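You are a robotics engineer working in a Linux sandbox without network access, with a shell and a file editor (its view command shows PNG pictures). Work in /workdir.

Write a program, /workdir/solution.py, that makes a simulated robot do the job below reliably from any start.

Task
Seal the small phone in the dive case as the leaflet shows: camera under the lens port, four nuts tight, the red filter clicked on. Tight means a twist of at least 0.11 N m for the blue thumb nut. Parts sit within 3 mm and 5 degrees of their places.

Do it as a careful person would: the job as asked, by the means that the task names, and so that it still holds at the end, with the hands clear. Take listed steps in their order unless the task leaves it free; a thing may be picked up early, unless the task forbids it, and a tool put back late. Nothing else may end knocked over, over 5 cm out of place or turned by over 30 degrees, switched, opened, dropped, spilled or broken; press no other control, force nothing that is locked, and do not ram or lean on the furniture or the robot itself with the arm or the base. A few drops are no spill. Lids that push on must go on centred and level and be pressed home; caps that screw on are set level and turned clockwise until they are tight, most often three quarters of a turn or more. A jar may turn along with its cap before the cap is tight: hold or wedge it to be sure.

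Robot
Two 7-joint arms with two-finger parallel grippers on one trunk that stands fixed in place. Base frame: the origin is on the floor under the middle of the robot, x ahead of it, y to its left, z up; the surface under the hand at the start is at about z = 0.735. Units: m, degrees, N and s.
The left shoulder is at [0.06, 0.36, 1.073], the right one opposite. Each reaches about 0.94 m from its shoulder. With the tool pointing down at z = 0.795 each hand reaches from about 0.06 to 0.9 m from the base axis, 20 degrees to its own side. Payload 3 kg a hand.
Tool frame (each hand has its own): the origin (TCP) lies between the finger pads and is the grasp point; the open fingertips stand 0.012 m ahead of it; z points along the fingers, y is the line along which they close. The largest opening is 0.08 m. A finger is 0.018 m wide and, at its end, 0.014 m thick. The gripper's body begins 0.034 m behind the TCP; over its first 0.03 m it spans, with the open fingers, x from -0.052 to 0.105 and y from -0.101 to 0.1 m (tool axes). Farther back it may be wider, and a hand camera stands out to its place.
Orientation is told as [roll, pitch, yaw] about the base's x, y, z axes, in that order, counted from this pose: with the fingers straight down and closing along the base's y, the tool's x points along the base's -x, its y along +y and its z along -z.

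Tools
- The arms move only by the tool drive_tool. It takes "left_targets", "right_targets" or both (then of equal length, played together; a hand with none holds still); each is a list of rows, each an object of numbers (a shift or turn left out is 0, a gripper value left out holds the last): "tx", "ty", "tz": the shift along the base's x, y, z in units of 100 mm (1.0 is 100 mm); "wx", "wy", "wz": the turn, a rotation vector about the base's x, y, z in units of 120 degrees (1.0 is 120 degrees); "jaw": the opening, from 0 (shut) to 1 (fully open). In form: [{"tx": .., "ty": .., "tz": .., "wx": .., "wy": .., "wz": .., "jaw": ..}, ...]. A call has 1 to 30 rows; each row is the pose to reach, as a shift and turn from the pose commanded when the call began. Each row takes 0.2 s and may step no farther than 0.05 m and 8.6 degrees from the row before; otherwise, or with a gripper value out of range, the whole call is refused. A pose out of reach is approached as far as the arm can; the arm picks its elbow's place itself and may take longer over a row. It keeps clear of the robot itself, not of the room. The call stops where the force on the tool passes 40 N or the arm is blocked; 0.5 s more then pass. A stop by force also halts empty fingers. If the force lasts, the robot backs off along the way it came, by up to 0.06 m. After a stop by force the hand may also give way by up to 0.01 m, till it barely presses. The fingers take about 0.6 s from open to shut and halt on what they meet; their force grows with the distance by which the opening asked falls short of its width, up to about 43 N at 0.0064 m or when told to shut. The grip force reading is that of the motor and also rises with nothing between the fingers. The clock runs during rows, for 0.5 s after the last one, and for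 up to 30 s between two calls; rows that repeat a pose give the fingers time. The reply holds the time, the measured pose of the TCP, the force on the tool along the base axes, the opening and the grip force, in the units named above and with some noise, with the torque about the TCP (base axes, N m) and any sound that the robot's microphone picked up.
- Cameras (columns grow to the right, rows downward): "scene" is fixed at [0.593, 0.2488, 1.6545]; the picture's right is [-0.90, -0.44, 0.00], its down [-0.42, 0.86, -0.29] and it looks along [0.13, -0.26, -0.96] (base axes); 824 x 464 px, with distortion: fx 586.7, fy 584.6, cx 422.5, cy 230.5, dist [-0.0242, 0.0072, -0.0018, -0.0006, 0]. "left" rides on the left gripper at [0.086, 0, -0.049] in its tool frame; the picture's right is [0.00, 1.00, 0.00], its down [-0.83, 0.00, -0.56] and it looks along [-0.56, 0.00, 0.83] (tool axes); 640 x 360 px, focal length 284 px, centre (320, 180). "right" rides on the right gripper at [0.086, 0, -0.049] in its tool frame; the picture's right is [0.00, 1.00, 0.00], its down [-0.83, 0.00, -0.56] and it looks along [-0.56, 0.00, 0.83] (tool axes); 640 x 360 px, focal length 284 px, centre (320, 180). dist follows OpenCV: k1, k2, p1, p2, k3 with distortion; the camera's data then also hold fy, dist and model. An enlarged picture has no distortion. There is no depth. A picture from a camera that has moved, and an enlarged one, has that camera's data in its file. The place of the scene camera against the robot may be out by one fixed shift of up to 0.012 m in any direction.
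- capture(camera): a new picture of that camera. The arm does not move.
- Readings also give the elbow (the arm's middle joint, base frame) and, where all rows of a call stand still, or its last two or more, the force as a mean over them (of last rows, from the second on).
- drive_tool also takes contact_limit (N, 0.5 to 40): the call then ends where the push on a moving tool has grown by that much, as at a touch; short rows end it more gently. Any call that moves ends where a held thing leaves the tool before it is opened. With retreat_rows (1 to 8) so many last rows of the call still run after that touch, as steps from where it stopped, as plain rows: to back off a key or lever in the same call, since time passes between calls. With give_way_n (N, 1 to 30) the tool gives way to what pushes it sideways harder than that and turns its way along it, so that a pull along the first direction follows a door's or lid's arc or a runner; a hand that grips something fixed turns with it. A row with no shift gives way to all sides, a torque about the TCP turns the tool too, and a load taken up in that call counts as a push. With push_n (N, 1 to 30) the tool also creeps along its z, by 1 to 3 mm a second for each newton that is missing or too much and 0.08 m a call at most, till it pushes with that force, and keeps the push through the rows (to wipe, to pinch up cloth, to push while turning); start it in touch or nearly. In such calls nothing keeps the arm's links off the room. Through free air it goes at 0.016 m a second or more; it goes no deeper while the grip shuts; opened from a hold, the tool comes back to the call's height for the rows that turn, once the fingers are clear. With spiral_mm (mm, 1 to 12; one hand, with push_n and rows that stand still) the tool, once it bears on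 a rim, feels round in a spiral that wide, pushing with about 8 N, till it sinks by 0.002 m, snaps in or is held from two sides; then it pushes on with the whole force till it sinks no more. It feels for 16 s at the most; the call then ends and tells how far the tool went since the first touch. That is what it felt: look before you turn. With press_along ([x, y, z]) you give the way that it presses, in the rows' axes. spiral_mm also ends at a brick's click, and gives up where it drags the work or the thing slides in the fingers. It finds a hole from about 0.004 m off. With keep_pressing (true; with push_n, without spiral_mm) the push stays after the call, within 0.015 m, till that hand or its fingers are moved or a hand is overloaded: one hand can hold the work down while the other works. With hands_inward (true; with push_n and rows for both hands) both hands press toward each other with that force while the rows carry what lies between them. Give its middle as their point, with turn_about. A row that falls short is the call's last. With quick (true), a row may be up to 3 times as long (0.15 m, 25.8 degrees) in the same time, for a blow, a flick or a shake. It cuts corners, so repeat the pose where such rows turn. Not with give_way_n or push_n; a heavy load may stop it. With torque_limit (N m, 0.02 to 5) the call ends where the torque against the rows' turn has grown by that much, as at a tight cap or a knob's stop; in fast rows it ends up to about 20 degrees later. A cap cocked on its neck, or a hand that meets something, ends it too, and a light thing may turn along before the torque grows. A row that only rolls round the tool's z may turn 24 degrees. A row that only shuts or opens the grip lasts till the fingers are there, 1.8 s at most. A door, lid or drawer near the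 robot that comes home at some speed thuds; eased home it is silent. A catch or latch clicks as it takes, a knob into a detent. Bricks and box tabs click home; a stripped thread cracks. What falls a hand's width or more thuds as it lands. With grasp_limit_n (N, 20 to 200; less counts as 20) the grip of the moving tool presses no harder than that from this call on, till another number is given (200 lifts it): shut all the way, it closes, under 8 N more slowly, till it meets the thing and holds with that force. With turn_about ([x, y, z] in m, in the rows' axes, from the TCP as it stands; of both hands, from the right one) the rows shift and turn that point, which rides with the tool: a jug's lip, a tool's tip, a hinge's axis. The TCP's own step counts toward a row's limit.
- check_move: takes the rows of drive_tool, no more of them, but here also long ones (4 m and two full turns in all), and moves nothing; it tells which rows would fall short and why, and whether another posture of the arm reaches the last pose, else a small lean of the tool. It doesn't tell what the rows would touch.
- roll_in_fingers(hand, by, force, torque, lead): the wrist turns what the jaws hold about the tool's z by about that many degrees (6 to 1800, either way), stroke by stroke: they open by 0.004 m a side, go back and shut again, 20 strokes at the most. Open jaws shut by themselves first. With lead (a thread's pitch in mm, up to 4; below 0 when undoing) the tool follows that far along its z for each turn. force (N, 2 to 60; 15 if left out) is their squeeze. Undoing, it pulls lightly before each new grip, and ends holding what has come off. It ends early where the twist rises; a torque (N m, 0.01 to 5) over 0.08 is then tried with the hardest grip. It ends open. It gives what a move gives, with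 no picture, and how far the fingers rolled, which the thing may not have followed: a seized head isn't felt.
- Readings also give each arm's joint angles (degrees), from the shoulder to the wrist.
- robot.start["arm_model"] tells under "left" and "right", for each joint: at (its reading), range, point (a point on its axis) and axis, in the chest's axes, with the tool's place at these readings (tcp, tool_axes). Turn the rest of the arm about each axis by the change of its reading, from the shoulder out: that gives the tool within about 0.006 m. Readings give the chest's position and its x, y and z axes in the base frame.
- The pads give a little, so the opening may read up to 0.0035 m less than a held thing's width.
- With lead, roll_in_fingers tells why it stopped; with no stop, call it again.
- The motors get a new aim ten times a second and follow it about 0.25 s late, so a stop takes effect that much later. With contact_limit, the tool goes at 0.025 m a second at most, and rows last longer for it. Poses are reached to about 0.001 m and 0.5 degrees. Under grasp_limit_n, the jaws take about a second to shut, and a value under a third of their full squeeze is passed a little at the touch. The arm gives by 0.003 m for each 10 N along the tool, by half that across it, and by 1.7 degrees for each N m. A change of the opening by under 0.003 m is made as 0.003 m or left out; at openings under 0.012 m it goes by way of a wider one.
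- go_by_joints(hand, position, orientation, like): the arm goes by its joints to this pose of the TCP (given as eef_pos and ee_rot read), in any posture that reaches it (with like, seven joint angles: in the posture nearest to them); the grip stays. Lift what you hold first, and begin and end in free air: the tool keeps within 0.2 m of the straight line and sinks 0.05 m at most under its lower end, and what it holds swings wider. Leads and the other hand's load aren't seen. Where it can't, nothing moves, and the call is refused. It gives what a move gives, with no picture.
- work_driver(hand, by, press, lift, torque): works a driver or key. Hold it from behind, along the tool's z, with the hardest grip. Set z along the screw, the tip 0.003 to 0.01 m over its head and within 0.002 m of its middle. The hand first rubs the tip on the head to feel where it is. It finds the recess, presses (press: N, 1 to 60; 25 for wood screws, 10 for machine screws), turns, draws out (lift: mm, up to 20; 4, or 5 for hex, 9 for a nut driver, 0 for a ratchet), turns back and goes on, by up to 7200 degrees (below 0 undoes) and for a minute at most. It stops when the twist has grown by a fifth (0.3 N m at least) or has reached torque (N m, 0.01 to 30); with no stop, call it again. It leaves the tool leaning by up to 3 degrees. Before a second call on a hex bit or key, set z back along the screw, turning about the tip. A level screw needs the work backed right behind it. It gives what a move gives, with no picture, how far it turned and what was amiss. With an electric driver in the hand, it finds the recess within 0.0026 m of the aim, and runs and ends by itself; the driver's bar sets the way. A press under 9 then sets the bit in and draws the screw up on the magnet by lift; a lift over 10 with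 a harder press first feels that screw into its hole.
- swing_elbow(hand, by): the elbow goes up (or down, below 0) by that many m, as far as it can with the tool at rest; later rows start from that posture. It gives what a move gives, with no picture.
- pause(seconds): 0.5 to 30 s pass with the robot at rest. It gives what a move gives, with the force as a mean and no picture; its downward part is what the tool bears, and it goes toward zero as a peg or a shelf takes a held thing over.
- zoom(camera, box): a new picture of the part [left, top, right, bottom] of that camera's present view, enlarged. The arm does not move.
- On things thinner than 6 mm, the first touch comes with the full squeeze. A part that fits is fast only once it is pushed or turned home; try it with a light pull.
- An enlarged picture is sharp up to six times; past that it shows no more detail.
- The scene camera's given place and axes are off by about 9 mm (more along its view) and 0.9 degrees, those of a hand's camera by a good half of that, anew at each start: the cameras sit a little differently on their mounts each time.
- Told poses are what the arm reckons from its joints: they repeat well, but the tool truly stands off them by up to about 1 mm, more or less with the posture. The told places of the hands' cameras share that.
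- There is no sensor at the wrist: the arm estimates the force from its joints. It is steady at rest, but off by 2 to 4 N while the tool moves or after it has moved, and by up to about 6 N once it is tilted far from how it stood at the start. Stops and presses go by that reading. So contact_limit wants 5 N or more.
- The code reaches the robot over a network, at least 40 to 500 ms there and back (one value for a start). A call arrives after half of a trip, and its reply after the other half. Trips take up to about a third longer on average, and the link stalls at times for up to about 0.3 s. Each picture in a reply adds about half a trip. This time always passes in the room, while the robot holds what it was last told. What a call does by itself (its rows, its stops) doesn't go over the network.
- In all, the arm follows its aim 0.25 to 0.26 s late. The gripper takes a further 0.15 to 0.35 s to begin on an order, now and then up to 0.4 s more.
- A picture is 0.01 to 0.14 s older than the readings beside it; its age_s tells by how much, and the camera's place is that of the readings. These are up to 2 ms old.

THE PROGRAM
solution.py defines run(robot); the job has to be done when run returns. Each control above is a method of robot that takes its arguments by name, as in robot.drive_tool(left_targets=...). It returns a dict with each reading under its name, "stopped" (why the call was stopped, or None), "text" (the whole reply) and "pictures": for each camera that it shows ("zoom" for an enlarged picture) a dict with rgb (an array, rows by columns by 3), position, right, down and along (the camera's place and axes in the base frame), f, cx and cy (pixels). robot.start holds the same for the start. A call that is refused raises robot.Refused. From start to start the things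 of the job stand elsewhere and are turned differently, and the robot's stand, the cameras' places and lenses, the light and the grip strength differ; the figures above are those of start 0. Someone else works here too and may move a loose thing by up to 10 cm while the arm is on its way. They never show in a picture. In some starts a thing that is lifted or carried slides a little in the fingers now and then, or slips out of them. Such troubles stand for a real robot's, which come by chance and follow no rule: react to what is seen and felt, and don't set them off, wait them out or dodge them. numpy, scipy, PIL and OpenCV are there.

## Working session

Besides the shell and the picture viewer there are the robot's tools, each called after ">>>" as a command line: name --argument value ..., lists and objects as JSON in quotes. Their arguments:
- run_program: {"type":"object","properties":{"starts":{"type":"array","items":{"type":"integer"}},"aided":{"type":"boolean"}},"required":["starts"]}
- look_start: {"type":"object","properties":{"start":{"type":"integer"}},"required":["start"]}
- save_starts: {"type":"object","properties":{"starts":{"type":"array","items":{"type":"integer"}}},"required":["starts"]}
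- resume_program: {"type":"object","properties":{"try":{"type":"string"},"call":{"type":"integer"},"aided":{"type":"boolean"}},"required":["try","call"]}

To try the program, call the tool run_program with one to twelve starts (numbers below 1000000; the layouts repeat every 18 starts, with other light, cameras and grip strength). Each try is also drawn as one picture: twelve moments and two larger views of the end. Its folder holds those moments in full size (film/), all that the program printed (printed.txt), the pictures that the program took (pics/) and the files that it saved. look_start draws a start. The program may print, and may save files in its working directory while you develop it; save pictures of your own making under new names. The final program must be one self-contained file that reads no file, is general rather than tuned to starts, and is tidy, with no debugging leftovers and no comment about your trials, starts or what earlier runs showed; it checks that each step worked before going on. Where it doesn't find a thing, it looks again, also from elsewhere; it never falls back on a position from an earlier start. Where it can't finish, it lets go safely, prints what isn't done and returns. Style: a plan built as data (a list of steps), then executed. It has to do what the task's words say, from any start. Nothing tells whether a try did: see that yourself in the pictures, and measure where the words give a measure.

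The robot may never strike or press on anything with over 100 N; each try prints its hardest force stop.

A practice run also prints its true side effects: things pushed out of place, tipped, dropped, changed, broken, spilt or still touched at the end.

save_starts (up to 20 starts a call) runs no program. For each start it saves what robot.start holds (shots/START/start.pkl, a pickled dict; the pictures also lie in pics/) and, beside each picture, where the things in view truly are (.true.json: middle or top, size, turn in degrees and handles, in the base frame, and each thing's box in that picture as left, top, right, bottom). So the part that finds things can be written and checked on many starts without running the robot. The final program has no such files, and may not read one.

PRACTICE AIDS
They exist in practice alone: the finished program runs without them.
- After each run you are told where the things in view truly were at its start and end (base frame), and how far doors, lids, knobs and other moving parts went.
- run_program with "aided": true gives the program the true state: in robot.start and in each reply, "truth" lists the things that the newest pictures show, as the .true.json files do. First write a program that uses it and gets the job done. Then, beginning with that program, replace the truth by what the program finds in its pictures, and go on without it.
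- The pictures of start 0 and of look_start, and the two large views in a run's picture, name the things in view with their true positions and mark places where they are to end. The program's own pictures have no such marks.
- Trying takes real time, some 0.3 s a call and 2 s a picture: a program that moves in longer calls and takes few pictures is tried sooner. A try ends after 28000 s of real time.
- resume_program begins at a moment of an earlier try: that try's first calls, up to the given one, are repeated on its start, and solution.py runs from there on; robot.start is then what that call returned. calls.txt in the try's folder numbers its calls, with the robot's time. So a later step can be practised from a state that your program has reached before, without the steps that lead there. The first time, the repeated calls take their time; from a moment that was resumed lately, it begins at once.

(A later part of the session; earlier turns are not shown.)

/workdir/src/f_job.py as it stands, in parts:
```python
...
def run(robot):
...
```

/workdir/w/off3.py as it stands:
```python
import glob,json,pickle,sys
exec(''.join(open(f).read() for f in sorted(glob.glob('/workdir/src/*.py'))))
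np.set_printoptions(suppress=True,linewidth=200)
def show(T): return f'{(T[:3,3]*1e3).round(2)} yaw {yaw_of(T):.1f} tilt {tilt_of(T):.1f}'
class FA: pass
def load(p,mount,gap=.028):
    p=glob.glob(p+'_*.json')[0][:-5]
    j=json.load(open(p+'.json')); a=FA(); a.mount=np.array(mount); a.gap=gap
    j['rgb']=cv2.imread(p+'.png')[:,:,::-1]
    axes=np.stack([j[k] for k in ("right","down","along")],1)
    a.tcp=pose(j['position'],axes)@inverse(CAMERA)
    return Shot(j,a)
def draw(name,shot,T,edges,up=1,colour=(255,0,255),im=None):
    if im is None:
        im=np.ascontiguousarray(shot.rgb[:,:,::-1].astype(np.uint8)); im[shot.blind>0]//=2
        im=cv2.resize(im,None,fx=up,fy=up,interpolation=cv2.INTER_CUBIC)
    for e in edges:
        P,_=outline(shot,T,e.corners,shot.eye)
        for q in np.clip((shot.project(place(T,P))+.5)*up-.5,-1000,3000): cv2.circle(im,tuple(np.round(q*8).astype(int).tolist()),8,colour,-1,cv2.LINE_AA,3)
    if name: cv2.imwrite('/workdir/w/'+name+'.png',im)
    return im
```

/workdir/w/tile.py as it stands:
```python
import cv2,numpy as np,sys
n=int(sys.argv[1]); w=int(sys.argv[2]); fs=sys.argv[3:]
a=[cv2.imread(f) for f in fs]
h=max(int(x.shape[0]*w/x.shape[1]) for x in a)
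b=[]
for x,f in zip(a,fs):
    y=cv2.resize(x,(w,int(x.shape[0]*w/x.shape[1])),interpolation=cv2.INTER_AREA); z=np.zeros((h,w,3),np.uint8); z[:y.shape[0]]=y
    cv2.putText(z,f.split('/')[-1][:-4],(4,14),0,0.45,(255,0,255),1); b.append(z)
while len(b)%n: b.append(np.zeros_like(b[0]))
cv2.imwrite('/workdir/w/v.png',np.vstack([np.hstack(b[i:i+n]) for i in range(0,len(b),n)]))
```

```bash
cd /workdir; sed -n '1,/== 17 /p' runs/029_start17/printed.txt | cut -c1-200 | sed -n '1,60p;140,215p'; ls runs/029_start17
```

```text
[    0.0 c0 p0] == 0 find the housing  (real 0 s, table 735.0)
[   23.7 c20 p8]   board q 0.35
Setback at 'find the housing': the board is not to be seen
[   46.5 c39 p16]   board q 0.44
[   46.5 c39 p16]   board [639.3   7.2 735. ] yaw 0.0 tilt 0.0 | housing [516.   7.]; phone [696. -22.]; lid [ 621. -224.]; nut [768. 181.]; nut [618. 219.]; nut [776. 266.]; nut [513. 214.]; filter [
[   69.7 c57 p24]   board q 0.33
[   69.7 c57 p24]   board [639.3   7.2 735. ] yaw 0.0 tilt 0.0 | housing [516.   7.]; phone [694. -19.]; lid [ 624. -227.]; nut [512. 215.]; nut [617. 219.]; nut [774. 265.]; nut [771. 183.]; filter [
[   69.7 c57 p24] == 1 calibrate the cameras  (real 35 s, table 735.0)
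[   89.7 c76 p30]   fit housing q 0.97 [512.7  12.5 740.7] yaw 176.0 tilt 0.2 | d [-3.1  5.  -0.3] [ 1.24 -3.7  10.38  0.02 -0.05  0.26]
[  112.9 c95 p36]   fit housing q 0.74 [513.1  12.1 742.8] yaw 174.3 tilt 0.8 | d [ 0.4 -0.3  2.1] [ 3.66 -5.18 -9.2  -1.48 -1.59  1.17]
[  112.9 c95 p36] == 2 find the parts  (real 55 s, table 736.0)
[  136.3 c113 p44]   board q 0.49
[  136.3 c113 p44]   board [638.8   4.5 736. ] yaw -0.0 tilt 0.0 | housing [513.  12.]; phone [699. -21.]; lid [ 619. -222.]; nut [621. 219.]; nut [515. 213.]; nut [770. 183.]; nut [776. 266.]; nut [7
[  136.3 c113 p44] == 3 bring the housing within reach of both hands  (real 65 s, table 736.0)
[  146.9 c120 p46]   fit housing q 0.88 [513.1  12.3 740.6] yaw 176.0 tilt 0.2 | d [-0.1  0.2 -2.2] 
[  154.7 c126 p48]   fit housing q 0.96 [512.7  12.4 740.9] yaw 176.0 tilt 0.4 | d [-0.3  0.   0.2] 
[  160.8 c132 p49]   fit housing q 0.93 [512.9  12.4 740.7] yaw 176.0 tilt 0.2 | d [ 0.2  0.1 -0.2] 
[  165.7 c134 p49]    feel left 16.0 short 0.0 F [-1.5 -1.5 -1.9] gap 0.033
[  169.0 c136 p49]   grasp housing left cost 5.0 final False lean 0 yaw -94 stretch 0.436 open 33 gap 20.5 grip 35.8 held [ 0.3 72.5 22.1] 0
[  180.3 c141 p49]    feel left 24.0 short 3.5 F [-1.9  0.8 -2. ] gap 0.0205
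[  183.7 c143 p49]   put housing [428.8   4.6 736. ] yaw -90.0 tilt 0.0 lean 0
[  193.8 c150 p51]   fit housing q 0.75 [428.6   4.5 734.8] yaw -89.9 tilt 0.2 | d [-0.2 -0.1 -1.2] 
[  193.8 c150 p51] == 4 calibrate the cameras at the place of work  (real 90 s, table 736.0)
[  210.7 c168 p57]   fit housing q 0.89 [428.9   4.7 734.8] yaw -89.8 tilt 0.1 | d [0.3 0.1 0. ] [ 0.91 -4.23 10.23 -0.14  0.06  0.2 ]
[  232.2 c187 p63]   fit housing q 0.76 [428.8   4.1 735.4] yaw -91.4 tilt 0.4 | d [-0.1 -0.5  0.5] [ 2.27 -0.42 -7.96 -0.01 -1.24  1.1 ]
[  232.2 c187 p63] == 5 lay the phone in, camera at the port's end  (real 109 s, table 735.4)
[  239.4 c193 p65]   fit phone q 1.00 [693.6 -17.5 741. ] yaw 97.0 tilt 0.5 | d [-5.   3.7 -1. ] 
[  245.9 c199 p66]   fit phone q 1.00 [693.  -17.1 741.3] yaw 97.0 tilt 0.4 | d [-0.5  0.4  0.3] 
[  250.8 c201 p66]    feel right 16.0 short 0.0 F [ 0.3 -1.4  1.3] gap 0.0682
[  254.6 c203 p66]   grasp phone right cost 5.0 final False lean 0 yaw 97 stretch 0.642 open 68 gap 55.7 grip 35.3 held [ 0.  0. 13.] 0
[  265.9 c208 p66]    feel right 24.0 short 4.7 F [ 0.9 -0.3  1.6] gap 0.0557
[  269.1 c210 p66]   put phone [588.8   4.5 741.4] yaw 0.0 tilt 0.0 lean 0
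[  281.1 c218 p68]   fit phone q 1.00 [589.7   4.5 740.9] yaw 1.5 tilt 0.3 | d [ 0.9  0.  -0.4] 
[  286.7 c224 p69]   fit phone q 1.00 [589.2   4.4 741.1] yaw 1.5 tilt 0.1 | d [-0.5 -0.2  0.2] 
[  291.6 c226 p69]    feel left 16.0 short 0.0 F [-1.1  0.5 -1.9] gap 0.0685
[  295.5 c228 p69]   grasp phone left cost 0.0 final True lean 0 yaw 1 stretch 0.561 open 68 gap 55.4 grip 35.4 held [ 0.   0.  13.3] 0
[  297.2 c229 p69]    drive_tool ['stopped in row 4 (left hand): the held thing left the tool; the commanded pose is now the measured one']
Setback at 'lay the phone in, camera at the port's end': the left arm stopped: stopped in row 4 (left hand): the held thing left the tool; the commanded pose is now the measured one
[  322.4 c248 p74]    glide right [ 615.3  -44.6 1012.6] yaw 166.8 tilt 5.0 [ 37.7  16.9  -8.1 106.   -1.4  53.7  44.2] err 1.6 t 2.9 real 0.7
[  327.2 c253 p77]   board q 0.69
[  327.2 c253 p77]   board [640.1   5.3 735.3] yaw -0.0 tilt 0.0 | housing [429.   4.]; phone [590.  -0.]; lid [ 615. -222.]; nut [618. 217.]; nut [768. 178.]; nut [514. 213.]; nut [775. 267.]; nut [7
[  337.2 c260 p79]   fit housing q 0.73 [429.    4.5 734.7] yaw -89.8 tilt 0.2 | d [ 0.2  0.3 -0.6] 
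[  347.7 c267 p81]   fit phone q 0.94 [589.4   4.  741.1] yaw 0.5 tilt 0.6 | d [-0.3  4.3 -0.3] 
[  357.7 c274 p82]   fit phone q 1.00 [588.7   3.8 740.9] yaw 2.0 tilt 0.1 | d [-0.6 -0.2 -0.2] 
[  362.6 c276 p82]    feel left 16.0 short 0.0 F [-1.2 -0.7 -1. ] gap 0.0685
[  365.8 c278 p82]   grasp phone left cost 0.5 final True lean 0 yaw 0 stretch 0.561 open 68 gap 55.4 grip 36.0 held [ 0.4  0.  13.7] 0
[  367.2 c279 p82]    drive_tool ['stopped in row 4 (left hand): the held thing left the tool; the commanded pose is now the measured one']
Setback at 'lay the phone in, camera at the port's end': the left arm stopped: stopped in row 4 (left hand): the held thing left the tool; the commanded pose is now the measured one
[  396.5 c302 p90]   board q 0.71
[  396.5 c302 p90]   board [640.    5.3 735.3] yaw -0.1 tilt 0.0 | housing [429.   4.]; phone [589.   1.]; lid [ 616. -222.]; nut [619. 217.]; nut [514. 213.]; nut [770. 179.]; nut [774. 266.]; nut [7
[  408.9 c309 p92]   fit housing q 0.81 [428.9   4.3 734.3] yaw -89.8 tilt 0.3 | d [-0.1 -0.1 -0.4] 
[  416.4 c315 p94]   fit phone q 1.00 [588.7   3.4 741. ] yaw 3.0 tilt 0.4 | d [-0.5  2.7 -0.4] 
[  422.4 c321 p95]   fit phone q 1.00 [588.2   3.  740.9] yaw 3.1 tilt 0.1 | d [-0.5 -0.4 -0.1] 
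[  428.4 c324 p95]    feel left 16.0 short 0.0 F [-0.4  0.6 -1.6] gap 0.0678
[  432.1 c326 p95]   grasp phone left cost 0.1 final True lean 0 yaw 3 stretch 0.561 open 68 gap 55.4 grip 36.0 held [ 0.4  0.  13.6] 0
[  437.5 c330 p96]   fit phone q 0.97 [428.7   4.9 767.4] yaw -89.5 tilt 0.2 | d [ 0.1  0.2 -5.8] 
[  437.5 c331 p97]   fit housing q 1.00 [428.8   4.9 734.7] yaw -89.8 tilt 0.2 | d [-0.1  0.6  0.4] 
[  443.4 c333 p97]    feel left 18.0 short 2.2 F [-0.7  1.4 -1.1] gap 0.055
[  455.2 c344 p101]   fit housing q 0.95 [428.9   4.6 734.4] yaw -89.8 tilt 0.3 | d [ 0.1 -0.4 -0.3] 
[  455.2 c344 p101]   fit phone q 1.00 [429.    4.6 738.1] yaw -90.0 tilt 0.4 | d [ 0.2 -0.3 -0.6] 
[ 1129.2 c565 p154]    feel left 14.0 short 0.0 F [-0.7  1.  -0.6] gap 0.0282
[ 1176.8 c566 p154]    roll_in_fingers ['fingers rolled: 661.0', 'strokes: 6', 'stopped: the twist at the wrist rose to the torque asked for']
[ 1185.8 c575 p158]   fit housing q 0.94 [424.1   0.3 734.7] yaw -93.5 tilt 0.3 | d [-0.6  0.1 -0.6] 
[ 1185.8 c575 p158]   fit nut q 0.99 [466.6  70.8 760.6] yaw -123.6 tilt 0.4 | d [-1.1  0.1 -0.1] 
[ 1185.8 c575 p158]   measured nut [-72.9  38.2  26. ] yaw -30.1 tilt 0.4
[ 1185.8 c575 p158] == 13 set nut 4 on its stud  (real 555 s, table 735.4)
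[ 1196.2 c583 p160]   fit nut q 0.17 [773.4 186.5 755.6] yaw -169.5 tilt 81.4 | d [3.3 7.3 8.7] 
Setback at 'set nut 4 on its stud': the nut is not seen where it should be
[ 1224.8 c604 p168]   board q 0.67
[ 1224.8 c604 p168]   board [640.7   5.  735.3] yaw -0.1 tilt 0.0 | housing [424.   0.]; phone [424.   0.]; lid [425.  -0.]; nut [457. -75.]; nut [390.  76.]; nut [467.  71.]; nut [776. 264.]; nut [77
[ 1235.0 c611 p170]   fit housing q 0.92 [424.4   0.5 734.3] yaw -93.6 tilt 0.3 | d [ 0.3  0.2 -0.4] 
[ 1245.2 c619 p172]   fit nut q 0.95 [775.4 268.7 743.7] yaw 55.4 tilt 36.8 | d [ 0.5 21.5 -3.1] 
[ 1253.7 c625 p173]   fit nut q 0.89 [775.7 269.  743.4] yaw 54.7 tilt 36.8 | d [ 0.3  0.3 -0.3] 
[ 1258.5 c627 p173]    feel left 16.0 short 0.0 F [-2.9  3.2 -0.9] gap 0.0304
[ 1261.7 c629 p173]   grasp nut left cost 8.7 final False lean 27 yaw -132 stretch 0.580 open 30 gap 16.6 grip 36.0 held [-5.7  0.  12.7] 60
[ 1267.0 c632 p173]    glide left [585.    1.8 809.1] yaw 30.0 tilt 52.5 [ 89.6  55.2 -50.9 113.6 -34.1  23.5 -62.7] err 0.9 t 2.8 real 1.7
[ 1272.5 c634 p173]    feel left 24.0 short 4.8 F [-4.3  3.2 -0.6] gap 0.0166
[ 1276.0 c636 p173]   put nut [590.7   5.1 747.9] yaw 45.1 tilt 7.5 lean 52
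[ 1284.2 c643 p175]   fit nut q 0.90 [593.6   6.5 745.7] yaw 97.5 tilt 3.8 | d [ 2.9  1.3 -2.2] 
[ 1291.1 c649 p176]   fit nut q 1.00 [593.5   6.6 745.7] yaw 97.5 tilt 0.0 | d [-0.1  0.1  0. ] 
[ 1297.1 c652 p176]    feel left 16.0 short 0.0 F [-1.4 -0.6 -1.8] gap 0.0285
[ 1300.3 c654 p176]   grasp nut left cost -0.3 final True lean 0 yaw -127 stretch 0.563 open 30 gap 16.0 grip 35.6 held [-0.1  0.   7.8] 0
[ 1305.6 c657 p177]   fit nut q 1.00 [382.2 -70.  809.6] yaw -18.6 tilt 0.2 | d [ 0.4  0.8 -0.5] 
[ 1305.6 c658 p178]   fit housing q 0.99 [424.5   0.6 734.7] yaw -93.3 tilt 0.3 | d [0.  0.1 0.4] 
[ 1310.5 c660 p178]    feel left 10.5 short 2.7 F [-1.8 -1.1 -1.2] gap 0.016
[ 1323.2 c671 p182]   fit housing q 0.85 [423.9   0.1 734.4] yaw -93.5 tilt 0.3 | d [-0.6 -0.5 -0.4] 
[ 1323.2 c671 p182]   fit nut q 0.89 [381.3 -70.6 765.5] yaw -145.0 tilt 1.8 | d [-0.9 -0.5 -0. ] 
[ 1323.2 c671 p182]   measured nut [ 73.2 -38.2  31.1] yaw -51.6 tilt 1.8
[ 1323.2 c671 p182] == 14 screw nut 4 down  (real 627 s, table 735.4)
[ 1332.1 c675 p183]   fit housing q 0.78 [426.1  -2.3 735.6] yaw -95.3 tilt 0.2 | d [ 2.3 -2.4  1.2] 
[ 1336.9 c677 p183]    feel right 14.0 short 0.0 F [ 0.  -1.4  1.5] gap 0.0282
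[ 1386.7 c678 p183]    roll_in_fingers ['fingers rolled: 760.0', 'strokes: 7']
[ 1393.8 c681 p184]   fit housing q 0.76 [425.1  -5.7 735.5] yaw -95.0 tilt 0.3 | d [-1.1 -3.4 -0.1] 
[ 1399.8 c684 p184]    feel right 14.0 short 0.0 F [ 0.8 -1.3  0.4] gap 0.0272
[ 1440.4 c685 p184]    roll_in_fingers ['fingers rolled: 760.0', 'strokes: 5']
[ 1448.7 c689 p185]   fit housing q 0.79 [423.5  -8.3 735.5] yaw -95.0 tilt 0.3 | d [-1.6 -2.7  0. ] 
[ 1453.6 c691 p185]    feel right 14.0 short 0.0 F [ 0.5 -2.2  1.6] gap 0.0272
[ 1491.8 c692 p185]    roll_in_fingers ['fingers rolled: 586.0', 'strokes: 5', 'stopped: the twist at the wrist rose to the torque asked for']
[ 1504.0 c701 p189]   fit housing q 0.97 [421.8 -10.5 735.4] yaw -94.6 tilt 0.3 | d [-1.7 -2.1 -0.1] 
[ 1504.0 c701 p189]   fit nut q 0.86 [378.3 -79.9 762.6] yaw -70.9 tilt 8.6 | d [-0.7 -2.   0.8] 
[ 1504.0 c701 p189]   measured nut [ 72.6 -37.9  27.2] yaw 23.7 tilt 8.6
[ 1504.0 c701 p189] == 15 tighten nuts 1 and 2  (real 731 s, table 735.4)
[ 1511.5 c705 p190]   fit housing q 0.58 [422.9 -10.8 732.8] yaw -93.1 tilt 0.1 | d [ 1.1 -0.4 -2.6] 
[ 1520.6 c711 p191]   fit housing q 0.87 [422.4  -8.9 734.7] yaw -94.7 tilt 0.3 | d [-0.4  1.9  2. ] 
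[ 1529.5 c716 p191]    feel right 14.0 short 0.0 F [ 1.5 -2.1  0. ] gap 0.0269
[ 1537.7 c720 p191]    feel left 14.0 short 0.0 F [-1.5  1.8 -0.9] gap 0.0282
[ 1556.9 c725 p191]    roll_in_fingers ['fingers rolled: 20.0', 'strokes: 2', 'stopped: the twist at the wrist rose to the torque asked for']
[ 1559.8 c727 p191]    drive_tool ['stopped in row 1 (left hand): the force on the tool passed its limit at 40 N (the readings are from after the stop); the commanded']
[ 1566.3 c731 p191]    roll_in_fingers ['stopped: the force on the tool passed its limit at 40 N (the readings are from after the stop); the commanded pose is now the meas', 'fingers rolled: 0.0', 'st
Setback at 'tighten nuts 1 and 2': turning stopped: the force on the tool passed its limit at 40 N (the readings are from after the stop); the commanded pose is now the measured one
[ 1602.3 c757 p199]   board q 0.74
[ 1602.3 c757 p199]   board [640.1   5.7 735.3] yaw -0.0 tilt 0.0 | housing [422.  -9.]; phone [422.  -9.]; lid [423.  -9.]; nut [454. -85.]; nut [390.  67.]; nut [466.  61.]; nut [379. -78.]; nut [77
[ 1611.9 c763 p201]   fit housing q 0.88 [420.5  -8.8 736.1] yaw -95.3 tilt 0.6 | d [-2.   0.2  1.4] 
[ 1620.0 c768 p202]   fit housing q 0.84 [420.1  -8.4 735.3] yaw -93.7 tilt 0.2 | d [-0.3  0.3 -0.8] 
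[ 1629.6 c774 p203]   fit housing q 0.93 [422.3  -8.2 734.9] yaw -95.4 tilt 0.3 | d [ 2.2  0.2 -0.4] 
[ 1638.8 c779 p203]    feel right 14.0 short 0.0 F [ 0.3 -1.2  1.2] gap 0.0282
[ 1646.6 c783 p203]    feel left 14.0 short 0.0 F [-2.2  1.6 -0.4] gap 0.0282
[ 1663.5 c787 p203]    roll_in_fingers ['fingers rolled: 0.0', 'strokes: 2', 'stopped: the twist at the wrist rose to the torque asked for']
[ 1685.9 c793 p203]    roll_in_fingers ['fingers rolled: 2.0', 'strokes: 2', 'stopped: the twist at the wrist rose to the torque asked for']
[ 1708.6 c800 p203]    roll_in_fingers ['fingers rolled: 2.0', 'strokes: 2', 'stopped: the twist at the wrist rose to the torque asked for']
[ 1728.5 c805 p203]    roll_in_fingers ['fingers rolled: 11.0', 'strokes: 2', 'stopped: the twist at the wrist rose to the torque asked for']
[ 1751.1 c811 p203]    roll_in_fingers ['fingers rolled: 0.0', 'strokes: 2', 'stopped: the twist at the wrist rose to the torque asked for']
[ 1775.8 c818 p203]    roll_in_fingers ['fingers rolled: 27.0', 'strokes: 2', 'stopped: the twist at the wrist rose to the torque asked for']
[ 1789.3 c825 p203] == 16 tighten nuts 3 and 4  (real 896 s, table 735.4)
[ 1793.3 c828 p204]   fit housing q 0.83 [420.3  -7.9 735.3] yaw -94.4 tilt 0.2 | d [-2.1  0.3  0.3] 
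[ 1801.7 c833 p205]   fit housing q 0.97 [422.   -8.8 735.4] yaw -95.8 tilt 0.3 | d [ 1.8 -0.9  0.2] 
[ 1811.1 c838 p205]    feel right 14.0 short 0.0 F [-2.2 -0.9  0.8] gap 0.0282
[ 1820.2 c842 p205]    feel left 14.0 short 0.0 F [ 0.1  2.2 -2.8] gap 0.0282
[ 1837.8 c846 p205]    roll_in_fingers ['fingers rolled: 10.0', 'strokes: 2', 'stopped: the twist at the wrist rose to the torque asked for']
[ 1860.3 c852 p205]    roll_in_fingers ['fingers rolled: 2.0', 'strokes: 2', 'stopped: the twist at the wrist rose to the torque asked for']
[ 1882.6 c858 p205]    roll_in_fingers ['fingers rolled: 2.0', 'strokes: 2', 'stopped: the twist at the wrist rose to the torque asked for']
[ 1902.3 c863 p205]    roll_in_fingers ['fingers rolled: 10.0', 'strokes: 2', 'stopped: the twist at the wrist rose to the torque asked for']
[ 1926.0 c869 p205]    roll_in_fingers ['fingers rolled: 20.0', 'strokes: 2', 'stopped: the twist at the wrist rose to the torque asked for']
[ 1950.9 c876 p205]    roll_in_fingers ['fingers rolled: 28.0', 'strokes: 2', 'stopped: the twist at the wrist rose to the torque asked for']
[ 1965.0 c883 p205] == 17 set the filter on the port  (real 979 s, table 735.4)
calls.txt
film
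film.png
fits.pkl
pics
printed.txt
solution.py
state0.pkl
state1.pkl
state10.pkl
state11.pkl
state12.pkl
state13.pkl
state14.pkl
state15.pkl
state16.pkl
state17.pkl
state2.pkl
state3.pkl
state4.pkl
state5.pkl
state6.pkl
state7.pkl
state8.pkl
state9.pkl
```

```bash
cd /workdir; p=runs/029_start17/pics; python w/tile.py 3 520 $p/953_zoom.png $p/956_zoom.png $p/962_zoom.png $p/969_zoom.png $p/970_zoom.png $p/984_zoom.png $p/985_zoom.png $p/992_zoom.png $p/998_zoom.png $p/1006_zoom.png $p/1053_zoom.png $p/1059_zoom.png
```

```text
(no output)
```

View /workdir/w/v.png

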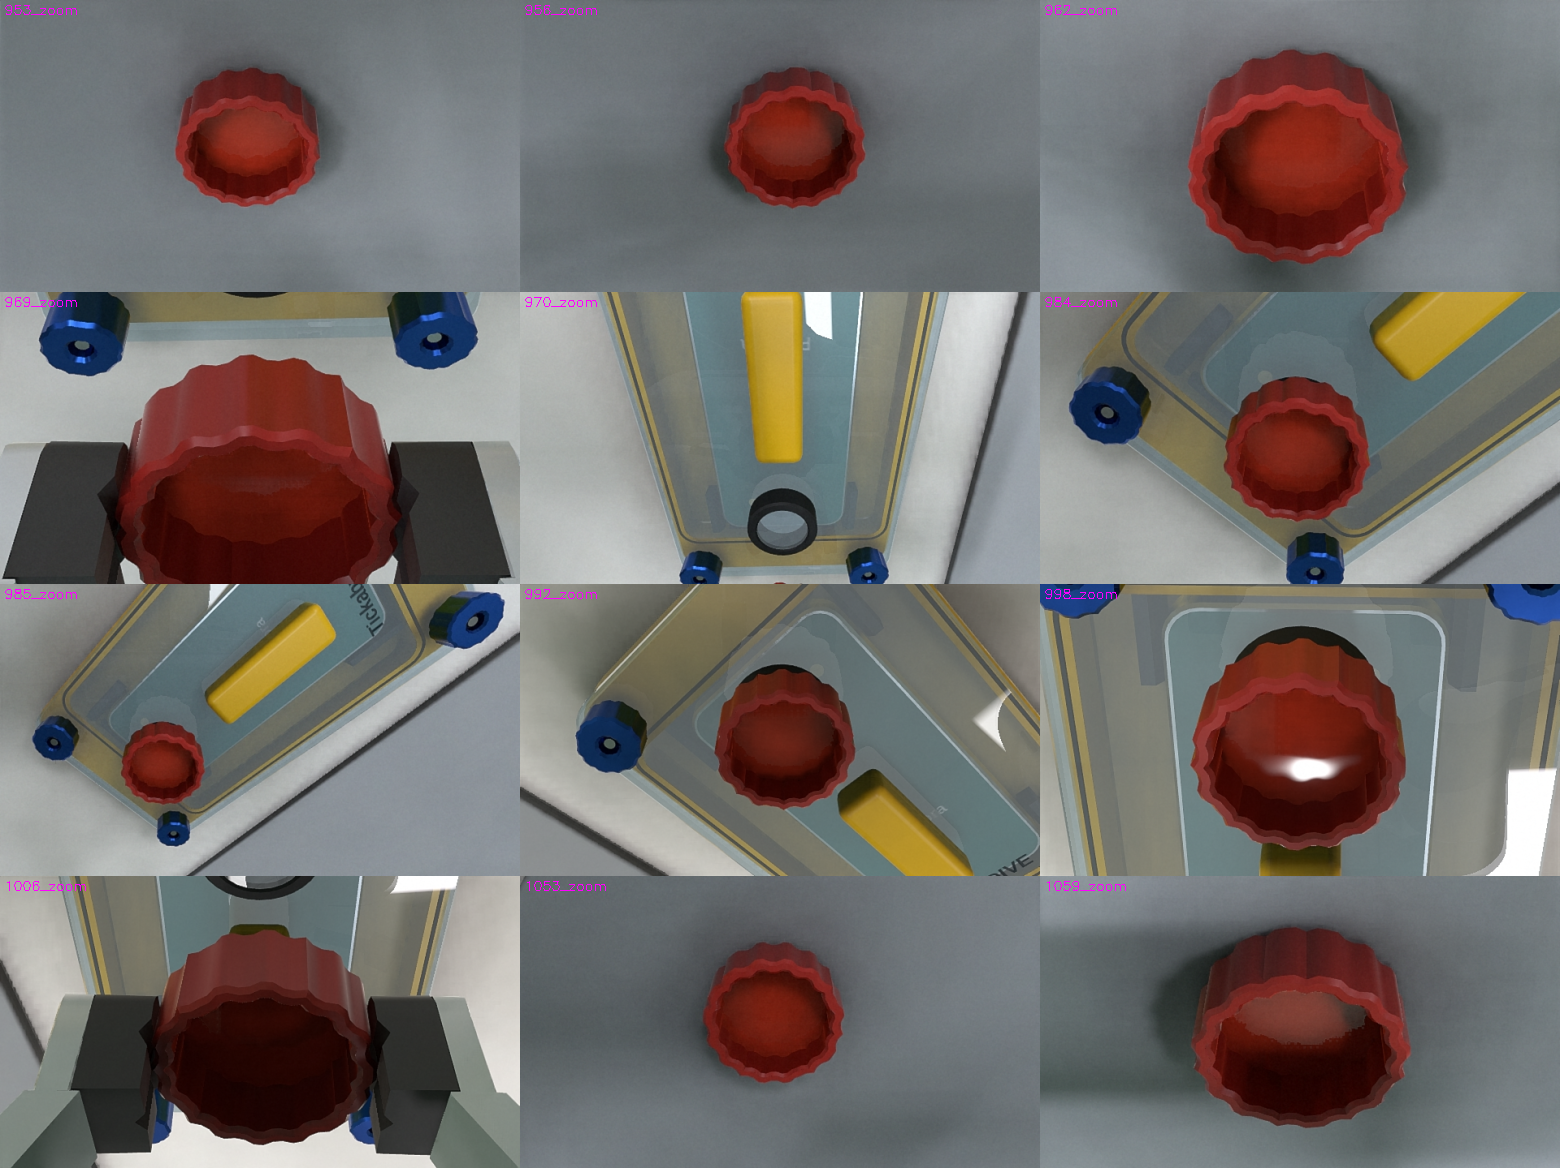

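```bash
cd /workdir; ls shots | head -50; python - <<'E'
import json,glob
for s in sorted(glob.glob('shots/*'),key=lambda x:int(x.split('/')[-1])):
    seen={}
    for f in glob.glob(s+'/pics/*.true.json'):
        d=json.load(open(f))
        if s.endswith('/17') and 'scene' in f: print(json.dumps(d)[:3000])
E
```

```text
0
1
10
11
12
13
14
15
16
17
2
3
4
5
6
7
8
9
{"time_s": 0.0, "things": [{"name": "dive housing", "centre": [0.52, 0.012, 0.756], "size": [0.1, 0.181, 0.03], "yaw": 86.0, "tilt": 0, "foot_top_z": [0.741, 0.771], "box": [400, 229, 485, 320]}, {"name": "small teal phone", "centre": [0.694, -0.018, 0.745], "size": [0.056, 0.118, 0.009], "yaw": 9.0, "tilt": 0, "foot_top_z": [0.741, 0.75], "box": [471, 188, 532, 232]}, {"name": "clear housing lid", "centre": [0.618, -0.22, 0.75], "size": [0.1, 0.166, 0.018], "yaw": 17.0, "tilt": 0, "foot_top_z": [0.741, 0.759], "box": [524, 259, 609, 326]}, {"name": "blue thumb nut", "centre": [0.617, 0.221, 0.746], "size": [0.018, 0.018, 0.011], "yaw": 28.0, "tilt": 0, "foot_top_z": [0.741, 0.752], "box": [381, 176, 390, 185]}, {"name": "blue thumb nut", "centre": [0.512, 0.216, 0.746], "size": [0.018, 0.018, 0.011], "yaw": -88.0, "tilt": 0, "foot_top_z": [0.741, 0.752], "box": [354, 217, 364, 226]}, {"name": "blue thumb nut", "centre": [0.775, 0.269, 0.744], "size": [0.018, 0.018, 0.011], "yaw": -48.0, "tilt": 35, "foot_top_z": [0.733, 0.756], "box": [403, 110, 412, 118]}, {"name": "blue thumb nut", "centre": [0.768, 0.184, 0.746], "size": [0.018, 0.018, 0.011], "yaw": -118.0, "tilt": 0, "foot_top_z": [0.741, 0.752], "box": [434, 130, 443, 139]}, {"name": "red lens filter", "centre": [0.699, 0.182, 0.747], "size": [0.035, 0.035, 0.013], "yaw": 130.0, "tilt": 0, "foot_top_z": [0.741, 0.754], "box": [413, 151, 430, 169]}, {"name":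 "dive case board", "centre": [0.64, 0.005, 0.738], "size": [0.52, 0.27, 0.006], "yaw": -90.0, "tilt": 0, "foot_top_z": [0.735, 0.741], "box": [339, 117, 614, 351]}]}
```

```bash
cd /workdir; cat w/t8.py; python - <<'E'
import glob,cv2,numpy as np
import subprocess
print(subprocess.run('grep -n "fit filter" runs/029_*/printed.txt | grep -v start17 | cut -c1-140',shell=True,capture_output=True,text=True).stdout)
E
```

```text
exec(open('/workdir/w/off3.py').read())
import zlib,subprocess
def fits(run):
    f=open(f'/workdir/runs/{run}/fits.pkl','rb')
    while 1:
        try: yield pickle.load(f)
        except EOFError: return
def pics(run):
    return sorted((x for x in glob.glob(f'/workdir/runs/{run}/pics/*.png') if not x.split('/')[-1].startswith('000')),key=lambda x:int(x.split('/')[-1].split('_')[0]))
def shots(run,rec):
    P=pics(run); out=[]
    for n,m,b in rec[2]:
        s=load(P[n-1].rsplit('_',1)[0],m); s.blind=np.frombuffer(zlib.decompress(b),np.uint8).reshape(s.blind.shape).copy(); out.append(s)
    return out
if __name__=='__main__':
  for run in ('026_start7','026_start5','026_start9','026_start15','026_start12','026_start1'):
    print(run,[(r[1],round(r[4][1],2)) for r in fits(run) if r[0]=='fit_edges' and len(r[2])==6 and len(r[3][0])==2])
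runs/029_start1/printed.txt:196:[ 1779.3 c749 p175]   fit filter q 0.70 [641.6 217.5 746. ] yaw 64.8 tilt 16.3 | d [-1.1  0.8 -0.7] 
runs/029_start1/printed.txt:197:[ 1787.1 c755 p176]   fit filter q 0.67 [641.3 217.9 745.9] yaw 65.1 tilt 16.3 | d [-0.3  0.3 -0.1] 
runs/029_start1/printed.txt:200:[ 1799.2 c762 p177]   fit filter q 0.80 [476.2  17.8 810.8] yaw -90.3 tilt 0.7 | d [ 0.  -0.6  0.7] 
runs/029_start1/printed.txt:204:[ 1817.2 c777 p182]   fit filter q 0.76 [476.9  17.2 765.7] yaw -139.9 tilt 0.6 | d [ 0.   0.1 -0.8] 
runs/029_start1/printed.txt:212:[ 1838.8 c793 p187]   fit filter q 0.80 [477.1  16.9 764.6] yaw -133.3 tilt 1.0 | d [ 0.4 -0.1 -1.2] 
runs/029_start10/printed.txt:186:[ 1591.7 c685 p153]   fit filter q 0.70 [494.9 176.  745.9] yaw 74.9 tilt 14.1 | d [-1.9  0.4 -1.2] 
runs/029_start10/printed.txt:187:[ 1597.8 c691 p154]   fit filter q 0.81 [495.2 175.2 745.9] yaw 71.9 tilt 14.1 | d [ 0.3 -0.8  0.1] 
runs/029_start10/printed.txt:190:[ 1610.4 c698 p155]   fit filter q 0.89 [423.5 -39.9 811.5] yaw -92.5 tilt 1.4 | d [-0.8  0.1  0.3] 
runs/029_start10/printed.txt:194:[ 1625.4 c712 p160]   fit filter q 0.80 [424.3 -40.2 765.9] yaw -145.1 tilt 1.5 | d [ 0.2 -0.2 -0.7] 
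runs/029_start10/printed.txt:203:[ 1649.5 c730 p165]   fit filter q 0.83 [425.  -38.7 763.2] yaw -47.2 tilt 1.9 | d [ 0.1  0.5 -1.6] 
runs/029_start14/printed.txt:169:[ 1476.0 c619 p138]   fit filter q 0.00 [618.9 249.2 746.9] yaw 178.3 tilt 0.0 | d [0. 0. 0.] 
runs/029_start14/printed.txt:174:[ 1518.2 c653 p150]   fit filter q 0.78 [675.4 307.4 741.5] yaw 112.3 tilt 1.3 | d [ 3.2  0.3 -5.9] 
runs/029_start14/printed.txt:175:[ 1525.2 c659 p151]   fit filter q 0.87 [675.  307.4 741.5] yaw 113.5 tilt 0.0 | d [-0.4  0.   0. ] 
runs/029_start14/printed.txt:178:[ 1537.8 c666 p152]   fit filter q 0.88 [419.9 -64.5 811.2] yaw -96.0 tilt 0.3 | d [-0.5 -0.4  0.2] 
runs/029_start14/printed.txt:185:[ 1557.4 c682 p157]   fit filter q 0.78 [418.7 -64.9 765.7] yaw -134.1 tilt 2.7 | d [-0.6  0.1 -0.6] 
runs/029_start14/printed.txt:194:[ 1582.0 c700 p162]   fit filter q 0.75 [419.9 -64.2 764.6] yaw 150.1 tilt 1.5 | d [-0.2  0.6 -1.2] 
runs/029_start4/printed.txt:186:[ 1731.1 c710 p163]   fit filter q 0.83 [549.9  59.7 747.1] yaw 44.0 tilt 0.4 | d [-1.1  0.9  0. ] 
runs/029_start4/printed.txt:187:[ 1739.1 c716 p164]   fit filter q 0.83 [549.8  59.7 747.1] yaw 43.8 tilt 0.0 | d [-0.1  0.1  0. ] 
runs/029_start4/printed.txt:190:[ 1752.0 c723 p165]   fit filter q 0.90 [417.7 -54.3 812.2] yaw -95.2 tilt 0.4 | d [-0.4 -0.5  0.8] 
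runs/029_start4/printed.txt:194:[ 1769.1 c737 p170]   fit filter q 0.74 [418.1 -52.9 765.7] yaw -142.1 tilt 2.8 | d [-0.2  0.6 -0.5] 
runs/029_start4/printed.txt:202:[ 1795.5 c755 p175]   fit filter q 0.80 [419.  -53.8 763.6] yaw 73.7 tilt 2.6 | d [ 0.4  0.4 -1.2] 
runs/029_start6/printed.txt:194:[ 1807.8 c744 p179]   fit filter q 0.68 [625.8 256.4 745.4] yaw 63.7 tilt 14.7 | d [-0.4  0.7 -1.3] 
runs/029_start6/printed.txt:195:[ 1816.1 c750 p180]   fit filter q 0.77 [625.9 256.1 745.5] yaw 63.8 tilt 14.7 | d [ 0.1 -0.3  0.1] 
runs/029_start6/printed.txt:198:[ 1829.3 c757 p181]   fit filter q 0.85 [416.8 -14.4 811.6] yaw -90.3 tilt 0.3 | d [ 0.  -0.6  1.5] 
runs/029_start6/printed.txt:202:[ 1848.4 c772 p186]   fit filter q 0.80 [417.1 -12.8 766.2] yaw -130.6 tilt 2.2 | d [-0.1  0.5 -1. ] 
runs/029_start6/printed.txt:212:[ 1878.5 c791 p191]   fit filter q 0.82 [417.1 -13.6 762.6] yaw 138.0 tilt 3.8 | d [ 0.4  0.3 -1.3] 
runs/029_start7/printed.txt:176:[ 1503.7 c648 p149]   fit filter q 0.82 [523.  163.5 747.2] yaw 52.4 tilt 1.7 | d [-0.6 -0.7  0.1] 
runs/029_start7/printed.txt:177:[ 1509.5 c654 p150]   fit filter q 0.83 [523.2 163.1 747.2] yaw 51.8 tilt 0.0 | d [ 0.2 -0.4  0. ] 
runs/029_start7/printed.txt:180:[ 1520.0 c661 p151]   fit filter q 0.82 [421.4 -14.4 811.6] yaw -89.7 tilt 1.0 | d [-0.7 -0.3  0.4] 
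runs/029_start7/printed.txt:184:[ 1534.7 c675 p156]   fit filter q 0.80 [421.9 -14.  765.3] yaw -77.3 tilt 1.4 | d [-0.2  0.5 -1. ] 
runs/029_start7/printed.txt:192:[ 1557.2 c693 p161]   fit filter q 0.78 [422.9 -13.4 763.8] yaw -40.4 tilt 1.4 | d [-0.1  0.5 -0.8] 
runs/029_start8/printed.txt:210:[ 1865.3 c799 p192]   fit filter q 0.76 [620.9  80.9 746.5] yaw -114.1 tilt 4.0 | d [ 0.3 -0.3 -0.1] 
runs/029_start8/printed.txt:211:[ 1873.4 c805 p193]   fit filter q 0.82 [620.9  81.1 746.5] yaw -114.4 tilt 0.0 | d [0.  0.2 0. ] 
runs/029_start8/printed.txt:214:[ 1886.0 c812 p194]   fit filter q 0.82 [433.7 -32.4 810.3] yaw -98.3 tilt 1.5 | d [-0.3 -1.1 -0.7] 
runs/029_start8/printed.txt:218:[ 1903.2 c826 p199]   fit filter q 0.79 [434.  -30.7 764.5] yaw -136.6 tilt 2.1 | d [-0.   0.4 -0.7] 
runs/029_start8/printed.txt:227:[ 1931.1 c844 p204]   fit filter q 0.80 [432.8 -31.5 762.9] yaw -43.5 tilt 1.3 | d [ 0.5 -0.1 -1.3] 
```

```bash
cd /workdir; grep -n " board \[" runs/029_start17/printed.txt | sed -E 's/.*(\[ *[0-9.]+ c[0-9]+ p[0-9]+\]).*(filter.*)/\1 \2/' | head -20; grep -n "" runs/029_start17/printed.txt | sed -n '60,142p' | cut -c1-210
```

```text
[   46.5 c39 p16] filter [700. 179.]
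[   69.7 c57 p24] filter [700. 181.]
[  136.3 c113 p44] filter [707. 178.]
[  327.2 c253 p77] filter [700. 178.]
[  396.5 c302 p90] filter [701. 177.]
[ 1224.8 c604 p168] filter [702. 178.]
[ 1602.3 c757 p199] filter [685. 133.]
[ 2113.6 c972 p227] filter [574.   3.]
[ 2217.6 c1031 p242] filter [573.   3.]
[ 2320.0 c1090 p257] filter [572. -28.]
[ 2393.5 c1143 p272] filter [572.   2.]
[ 2494.6 c1202 p287] filter [572.   2.]
[ 2591.6 c1261 p302] filter [572.   3.]
[ 2701.5 c1321 p317] filter [571.   3.]
60:[  455.2 c344 p101]   fit phone q 1.00 [429.    4.6 738.1] yaw -90.0 tilt 0.4 | d [ 0.2 -0.3 -0.6] 
61:[  455.2 c344 p101]   measured phone [-0.1  0.1  3.7] yaw -0.2 tilt 0.4
62:[  455.2 c344 p101] == 6 put the lid on, port over the camera  (real 201 s, table 735.4)
63:[  466.3 c351 p103]   fit lid q 1.00 [ 618.2 -219.7  741.8] yaw 105.0 tilt 0.7 | d [2.3 2.3 0.5] 
64:[  473.0 c357 p104]   fit lid q 1.00 [ 619.3 -219.5  741.8] yaw 105.1 tilt 0.2 | d [ 1.1  0.2 -0. ] 
65:[  477.8 c359 p104]    feel right 16.0 short 0.0 F [ 1.2 -1.6  0.9] gap 0.0278
66:[  481.1 c361 p104]   grasp lid right cost 1.1 final True lean 0 yaw -75 stretch 0.499 open 28 gap 15.4 grip 36.6 held [ 2.4  0.  19.7] 0
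67:[  487.8 c365 p105]   fit lid q 1.00 [428.8   3.8 777.8] yaw -91.5 tilt 0.5 | d [-0.1 -1.  -0.5] 
68:[  487.8 c366 p106]   fit housing q 0.82 [428.6   4.6 735.6] yaw -91.4 tilt 0.3 | d [-0.3  0.1  1.2] 
69:[  494.9 c369 p106]    feel right 20.0 short 2.1 F [ 1.4 -1.7 -0.1] gap 0.0154
70:[  506.5 c380 p110]   fit housing q 0.97 [429.1   4.2 735.5] yaw -91.4 tilt 0.4 | d [ 0.5 -0.4 -0.1] 
71:[  506.5 c380 p110]   fit lid q 1.00 [429.7   3.8 751.8] yaw -91.6 tilt 0.7 | d [ 1.1 -0.9  0.2] 
72:[  506.5 c380 p110]   measured lid [ 0.3  0.6 16.3] yaw -0.2 tilt 0.7
73:[  506.5 c380 p110] == 7 set nut 1 on its stud  (real 223 s, table 735.4)
74:[  517.5 c387 p112]   fit nut q 0.92 [511.6 216.3 745.6] yaw 47.6 tilt 4.8 | d [-2.7  3.4 -1.2] 
75:[  525.1 c393 p113]   fit nut q 0.94 [511.3 216.2 745.6] yaw 48.6 tilt 0.0 | d [-0.3 -0.1  0. ] 
76:[  530.0 c395 p113]    feel left 16.0 short 0.0 F [-1.8  1.2 -0.7] gap 0.0301
77:[  533.2 c397 p113]   grasp nut left cost 0.0 final True lean 0 yaw -132 stretch 0.402 open 30 gap 17.0 grip 36.5 held [0.1 0.  8.8] 0
78:[  536.9 c400 p114]   fit nut q 1.00 [465.3 -69.1 812.3] yaw -166.5 tilt 1.1 | d [0.3 0.4 1.1] 
79:[  536.9 c401 p115]   fit housing q 0.93 [428.6   4.9 734.6] yaw -90.0 tilt 0.4 | d [-0.5  0.7 -1. ] 
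80:[  542.0 c403 p115]    feel left 10.5 short 3.1 F [-1.4  1.4 -1.8] gap 0.017
81:[  552.6 c414 p119]   fit housing q 0.80 [428.3   4.4 734.6] yaw -90.1 tilt 0.2 | d [-0.2 -0.4 -0. ] 
82:[  552.6 c414 p119]   fit nut q 0.97 [466.5 -68.7 765.7] yaw -134.1 tilt 1.2 | d [-0.1 -0.4  0.5] 
83:[  552.6 c414 p119]   measured nut [73.  38.4 31.1] yaw -44.0 tilt 1.2
84:[  552.6 c414 p119] == 8 screw nut 1 down  (real 243 s, table 735.4)
85:[  560.6 c418 p120]   fit housing q 0.98 [430.5   4.6 735.3] yaw -91.8 tilt 0.2 | d [2.2 0.1 0.8] 
86:[  566.6 c421 p120]    feel right 14.0 short 0.0 F [ 1.2 -2.7  0.5] gap 0.0275
87:[  616.1 c422 p120]    roll_in_fingers ['fingers rolled: 760.0', 'strokes: 7']
88:[  623.4 c425 p121]   fit housing q 0.99 [431.    1.1 735.3] yaw -93.3 tilt 0.2 | d [ 0.5 -3.4 -0.1] 
89:[  628.2 c427 p121]    feel right 14.0 short 0.0 F [ 1.5 -1.4  0.2] gap 0.0282
90:[  670.2 c428 p121]    roll_in_fingers ['fingers rolled: 760.0', 'strokes: 5']
91:[  678.6 c432 p122]   fit housing q 0.98 [431.5  -2.5 735.1] yaw -94.9 tilt 0.2 | d [ 0.5 -3.7 -0.2] 
92:[  684.6 c435 p122]    feel right 14.0 short 0.0 F [ 2.  -1.6  1.1] gap 0.0282
93:[  732.0 c436 p122]    roll_in_fingers ['fingers rolled: 660.0', 'strokes: 6', 'stopped: the twist at the wrist rose to the torque asked for']
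94:[  740.8 c445 p126]   fit housing q 0.88 [431.3  -4.4 735.6] yaw -95.6 tilt 0.3 | d [-0.2 -1.9  0.5] 
95:[  740.8 c445 p126]   fit nut q 0.76 [461.9 -80.6 762.5] yaw -64.2 tilt 8.0 | d [-1.5 -2.   1.1] 
96:[  740.8 c445 p126]   measured nut [72.8 37.8 26.9] yaw 31.4 tilt 8.0
97:[  740.8 c445 p126] == 9 set nut 2 on its stud  (real 328 s, table 735.4)
98:[  752.0 c452 p128]   fit nut q 0.97 [616.6 221.3 745.8] yaw 99.6 tilt 1.9 | d [-2.4  3.8 -1. ] 
99:[  757.6 c458 p129]   fit nut q 0.99 [616.6 221.4 745.8] yaw 99.9 tilt 0.0 | d [-0.   0.1  0. ] 
100:[  762.4 c460 p129]    feel left 16.0 short 0.0 F [-1.8  0.7 -1.2] gap 0.031
101:[  765.7 c462 p129]   grasp nut left cost 0.0 final True lean 0 yaw -5 stretch 0.498 open 30 gap 16.0 grip 36.1 held [0.8 0.  8.9] 0
102:[  770.0 c465 p130]   fit nut q 0.98 [400.5  72.4 810. ] yaw -65.3 tilt 0.3 | d [ 0.1  0.  -1.4] 
103:[  770.0 c466 p131]   fit housing q 0.89 [429.4  -5.2 735.2] yaw -94.2 tilt 0.2 | d [-1.9 -0.8 -0.3] 
104:[  774.9 c468 p131]    feel left 10.5 short 1.9 F [-1.4 -1.4 -0.8] gap 0.016
105:[  787.1 c479 p135]   fit housing q 0.93 [429.   -4.8 734.8] yaw -94.2 tilt 0.3 | d [-0.4  0.4 -0.4] 
106:[  787.1 c479 p135]   fit nut q 0.98 [396.4  70.9 765.8] yaw -123.4 tilt 0.7 | d [-0.5  0.4 -0.4] 
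107:[  787.1 c479 p135]   measured nut [-73.2 -38.1  31. ] yaw -29.2 tilt 0.7
108:[  787.1 c479 p135] == 10 screw nut 2 down  (real 353 s, table 735.4)
109:[  789.4 c481 p136]   fit housing q 0.89 [428.7  -5.  734.9] yaw -94.3 tilt 0.2 | d [-0.3 -0.2  0.1] 
110:[  794.2 c483 p136]    feel left 14.0 short 0.0 F [-1.3 -0.5 -1.2] gap 0.0282
111:[  834.9 c484 p136]    roll_in_fingers ['fingers rolled: 760.0', 'strokes: 5']
112:[  842.8 c488 p137]   fit housing q 0.95 [428.1  -4.  734.8] yaw -94.3 tilt 0.3 | d [-0.6  1.  -0.1] 
113:[  848.8 c491 p137]    feel left 14.0 short 0.0 F [-2.8 -0.3 -1.5] gap 0.0262
114:[  889.5 c492 p137]    roll_in_fingers ['fingers rolled: 760.0', 'strokes: 5']
115:[  898.6 c497 p138]   fit housing q 0.90 [427.7  -2.6 735. ] yaw -94.3 tilt 0.3 | d [-0.4  1.4  0.1] 
116:[  904.5 c500 p138]    feel left 14.0 short 0.0 F [-1.8  0.  -1.4] gap 0.0262
117:[  950.3 c501 p138]    roll_in_fingers ['fingers rolled: 624.0', 'strokes: 6', 'stopped: the twist at the wrist rose to the torque asked for']
118:[  959.0 c510 p142]   fit housing q 0.94 [426.7  -0.3 734.8] yaw -94.3 tilt 0.3 | d [-1.   2.3 -0.2] 
119:[  959.0 c510 p142]   fit nut q 0.96 [394.2  75.5 760.9] yaw -94.2 tilt 1.0 | d [-0.9  2.2  0.1] 
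120:[  959.0 c510 p142]   measured nut [-73.1 -38.1  26.1] yaw 0.1 tilt 1.0
121:[  959.0 c510 p142] == 11 set nut 3 on its stud  (real 434 s, table 735.4)
122:[  969.6 c518 p144]   fit nut q 0.95 [767.8 184.3 745.7] yaw 45.7 tilt 0.2 | d [ 2.  18.6 -1.1] 
123:[  975.1 c524 p145]   fit nut q 1.00 [767.8 184.6 745.7] yaw 44.7 tilt 0.0 | d [0.1 0.3 0. ] 
124:[  979.9 c526 p145]    feel left 16.0 short 0.0 F [-1.5  0.2 -0.6] gap 0.0304
125:[  983.2 c528 p145]   grasp nut left cost 0.0 final True lean 0 yaw -14 stretch 0.651 open 30 gap 16.0 grip 36.2 held [0.4 0.  8.7] 0
126:[  987.5 c531 p146]   fit nut q 1.00 [470.1  70.6 812.3] yaw -124.3 tilt 0.7 | d [0.3 0.3 1. ] 
127:[  987.5 c532 p147]   fit housing q 0.86 [426.5  -0.3 734.9] yaw -94.3 tilt 0.1 | d [-0.2  0.1  0.1] 
128:[  992.3 c534 p147]    feel left 10.5 short 2.0 F [-1.8  0.4 -1.7] gap 0.016
129:[ 1003.2 c545 p151]   fit housing q 0.93 [426.4   0.2 734.8] yaw -93.9 tilt 0.2 | d [-0.1  0.4 -0.1] 
130:[ 1003.2 c545 p151]   fit nut q 0.99 [469.3  70.5 765.7] yaw -124.7 tilt 0.8 | d [-0.5  0.8 -0.2] 
131:[ 1003.2 c545 p151]   measured nut [-73.1  38.   30.9] yaw -30.8 tilt 0.8
132:[ 1003.2 c545 p151] == 12 screw nut 3 down  (real 459 s, table 735.4)
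133:[ 1005.7 c547 p152]   fit housing q 0.85 [426.3   0.5 735.2] yaw -94.0 tilt 0.1 | d [-0.1  0.3  0.4] 
134:[ 1011.7 c550 p152]    feel left 14.0 short 0.0 F [-2.   1.1 -1.5] gap 0.0282
135:[ 1052.5 c551 p152]    roll_in_fingers ['fingers rolled: 760.0', 'strokes: 5']
136:[ 1059.4 c554 p153]   fit housing q 0.89 [425.8   0.4 734.8] yaw -93.8 tilt 0.4 | d [-0.5 -0.  -0.4] 
137:[ 1065.5 c557 p153]    feel left 14.0 short 0.0 F [-1.6  0.6 -1.5] gap 0.0282
138:[ 1115.2 c558 p153]    roll_in_fingers ['fingers rolled: 760.0', 'strokes: 7']
139:[ 1123.2 c562 p154]   fit housing q 0.95 [424.7   0.2 735.2] yaw -93.8 tilt 0.6 | d [-1.1 -0.3  0.4] 
140:[ 1129.2 c565 p154]    feel left 14.0 short 0.0 F [-0.7  1.  -0.6] gap 0.0282
141:[ 1176.8 c566 p154]    roll_in_fingers ['fingers rolled: 661.0', 'strokes: 6', 'stopped: the twist at the wrist rose to the torque asked for']
142:[ 1185.8 c575 p158]   fit housing q 0.94 [424.1   0.3 734.7] yaw -93.5 tilt 0.3 | d [-0.6  0.1 -0.6] 
```

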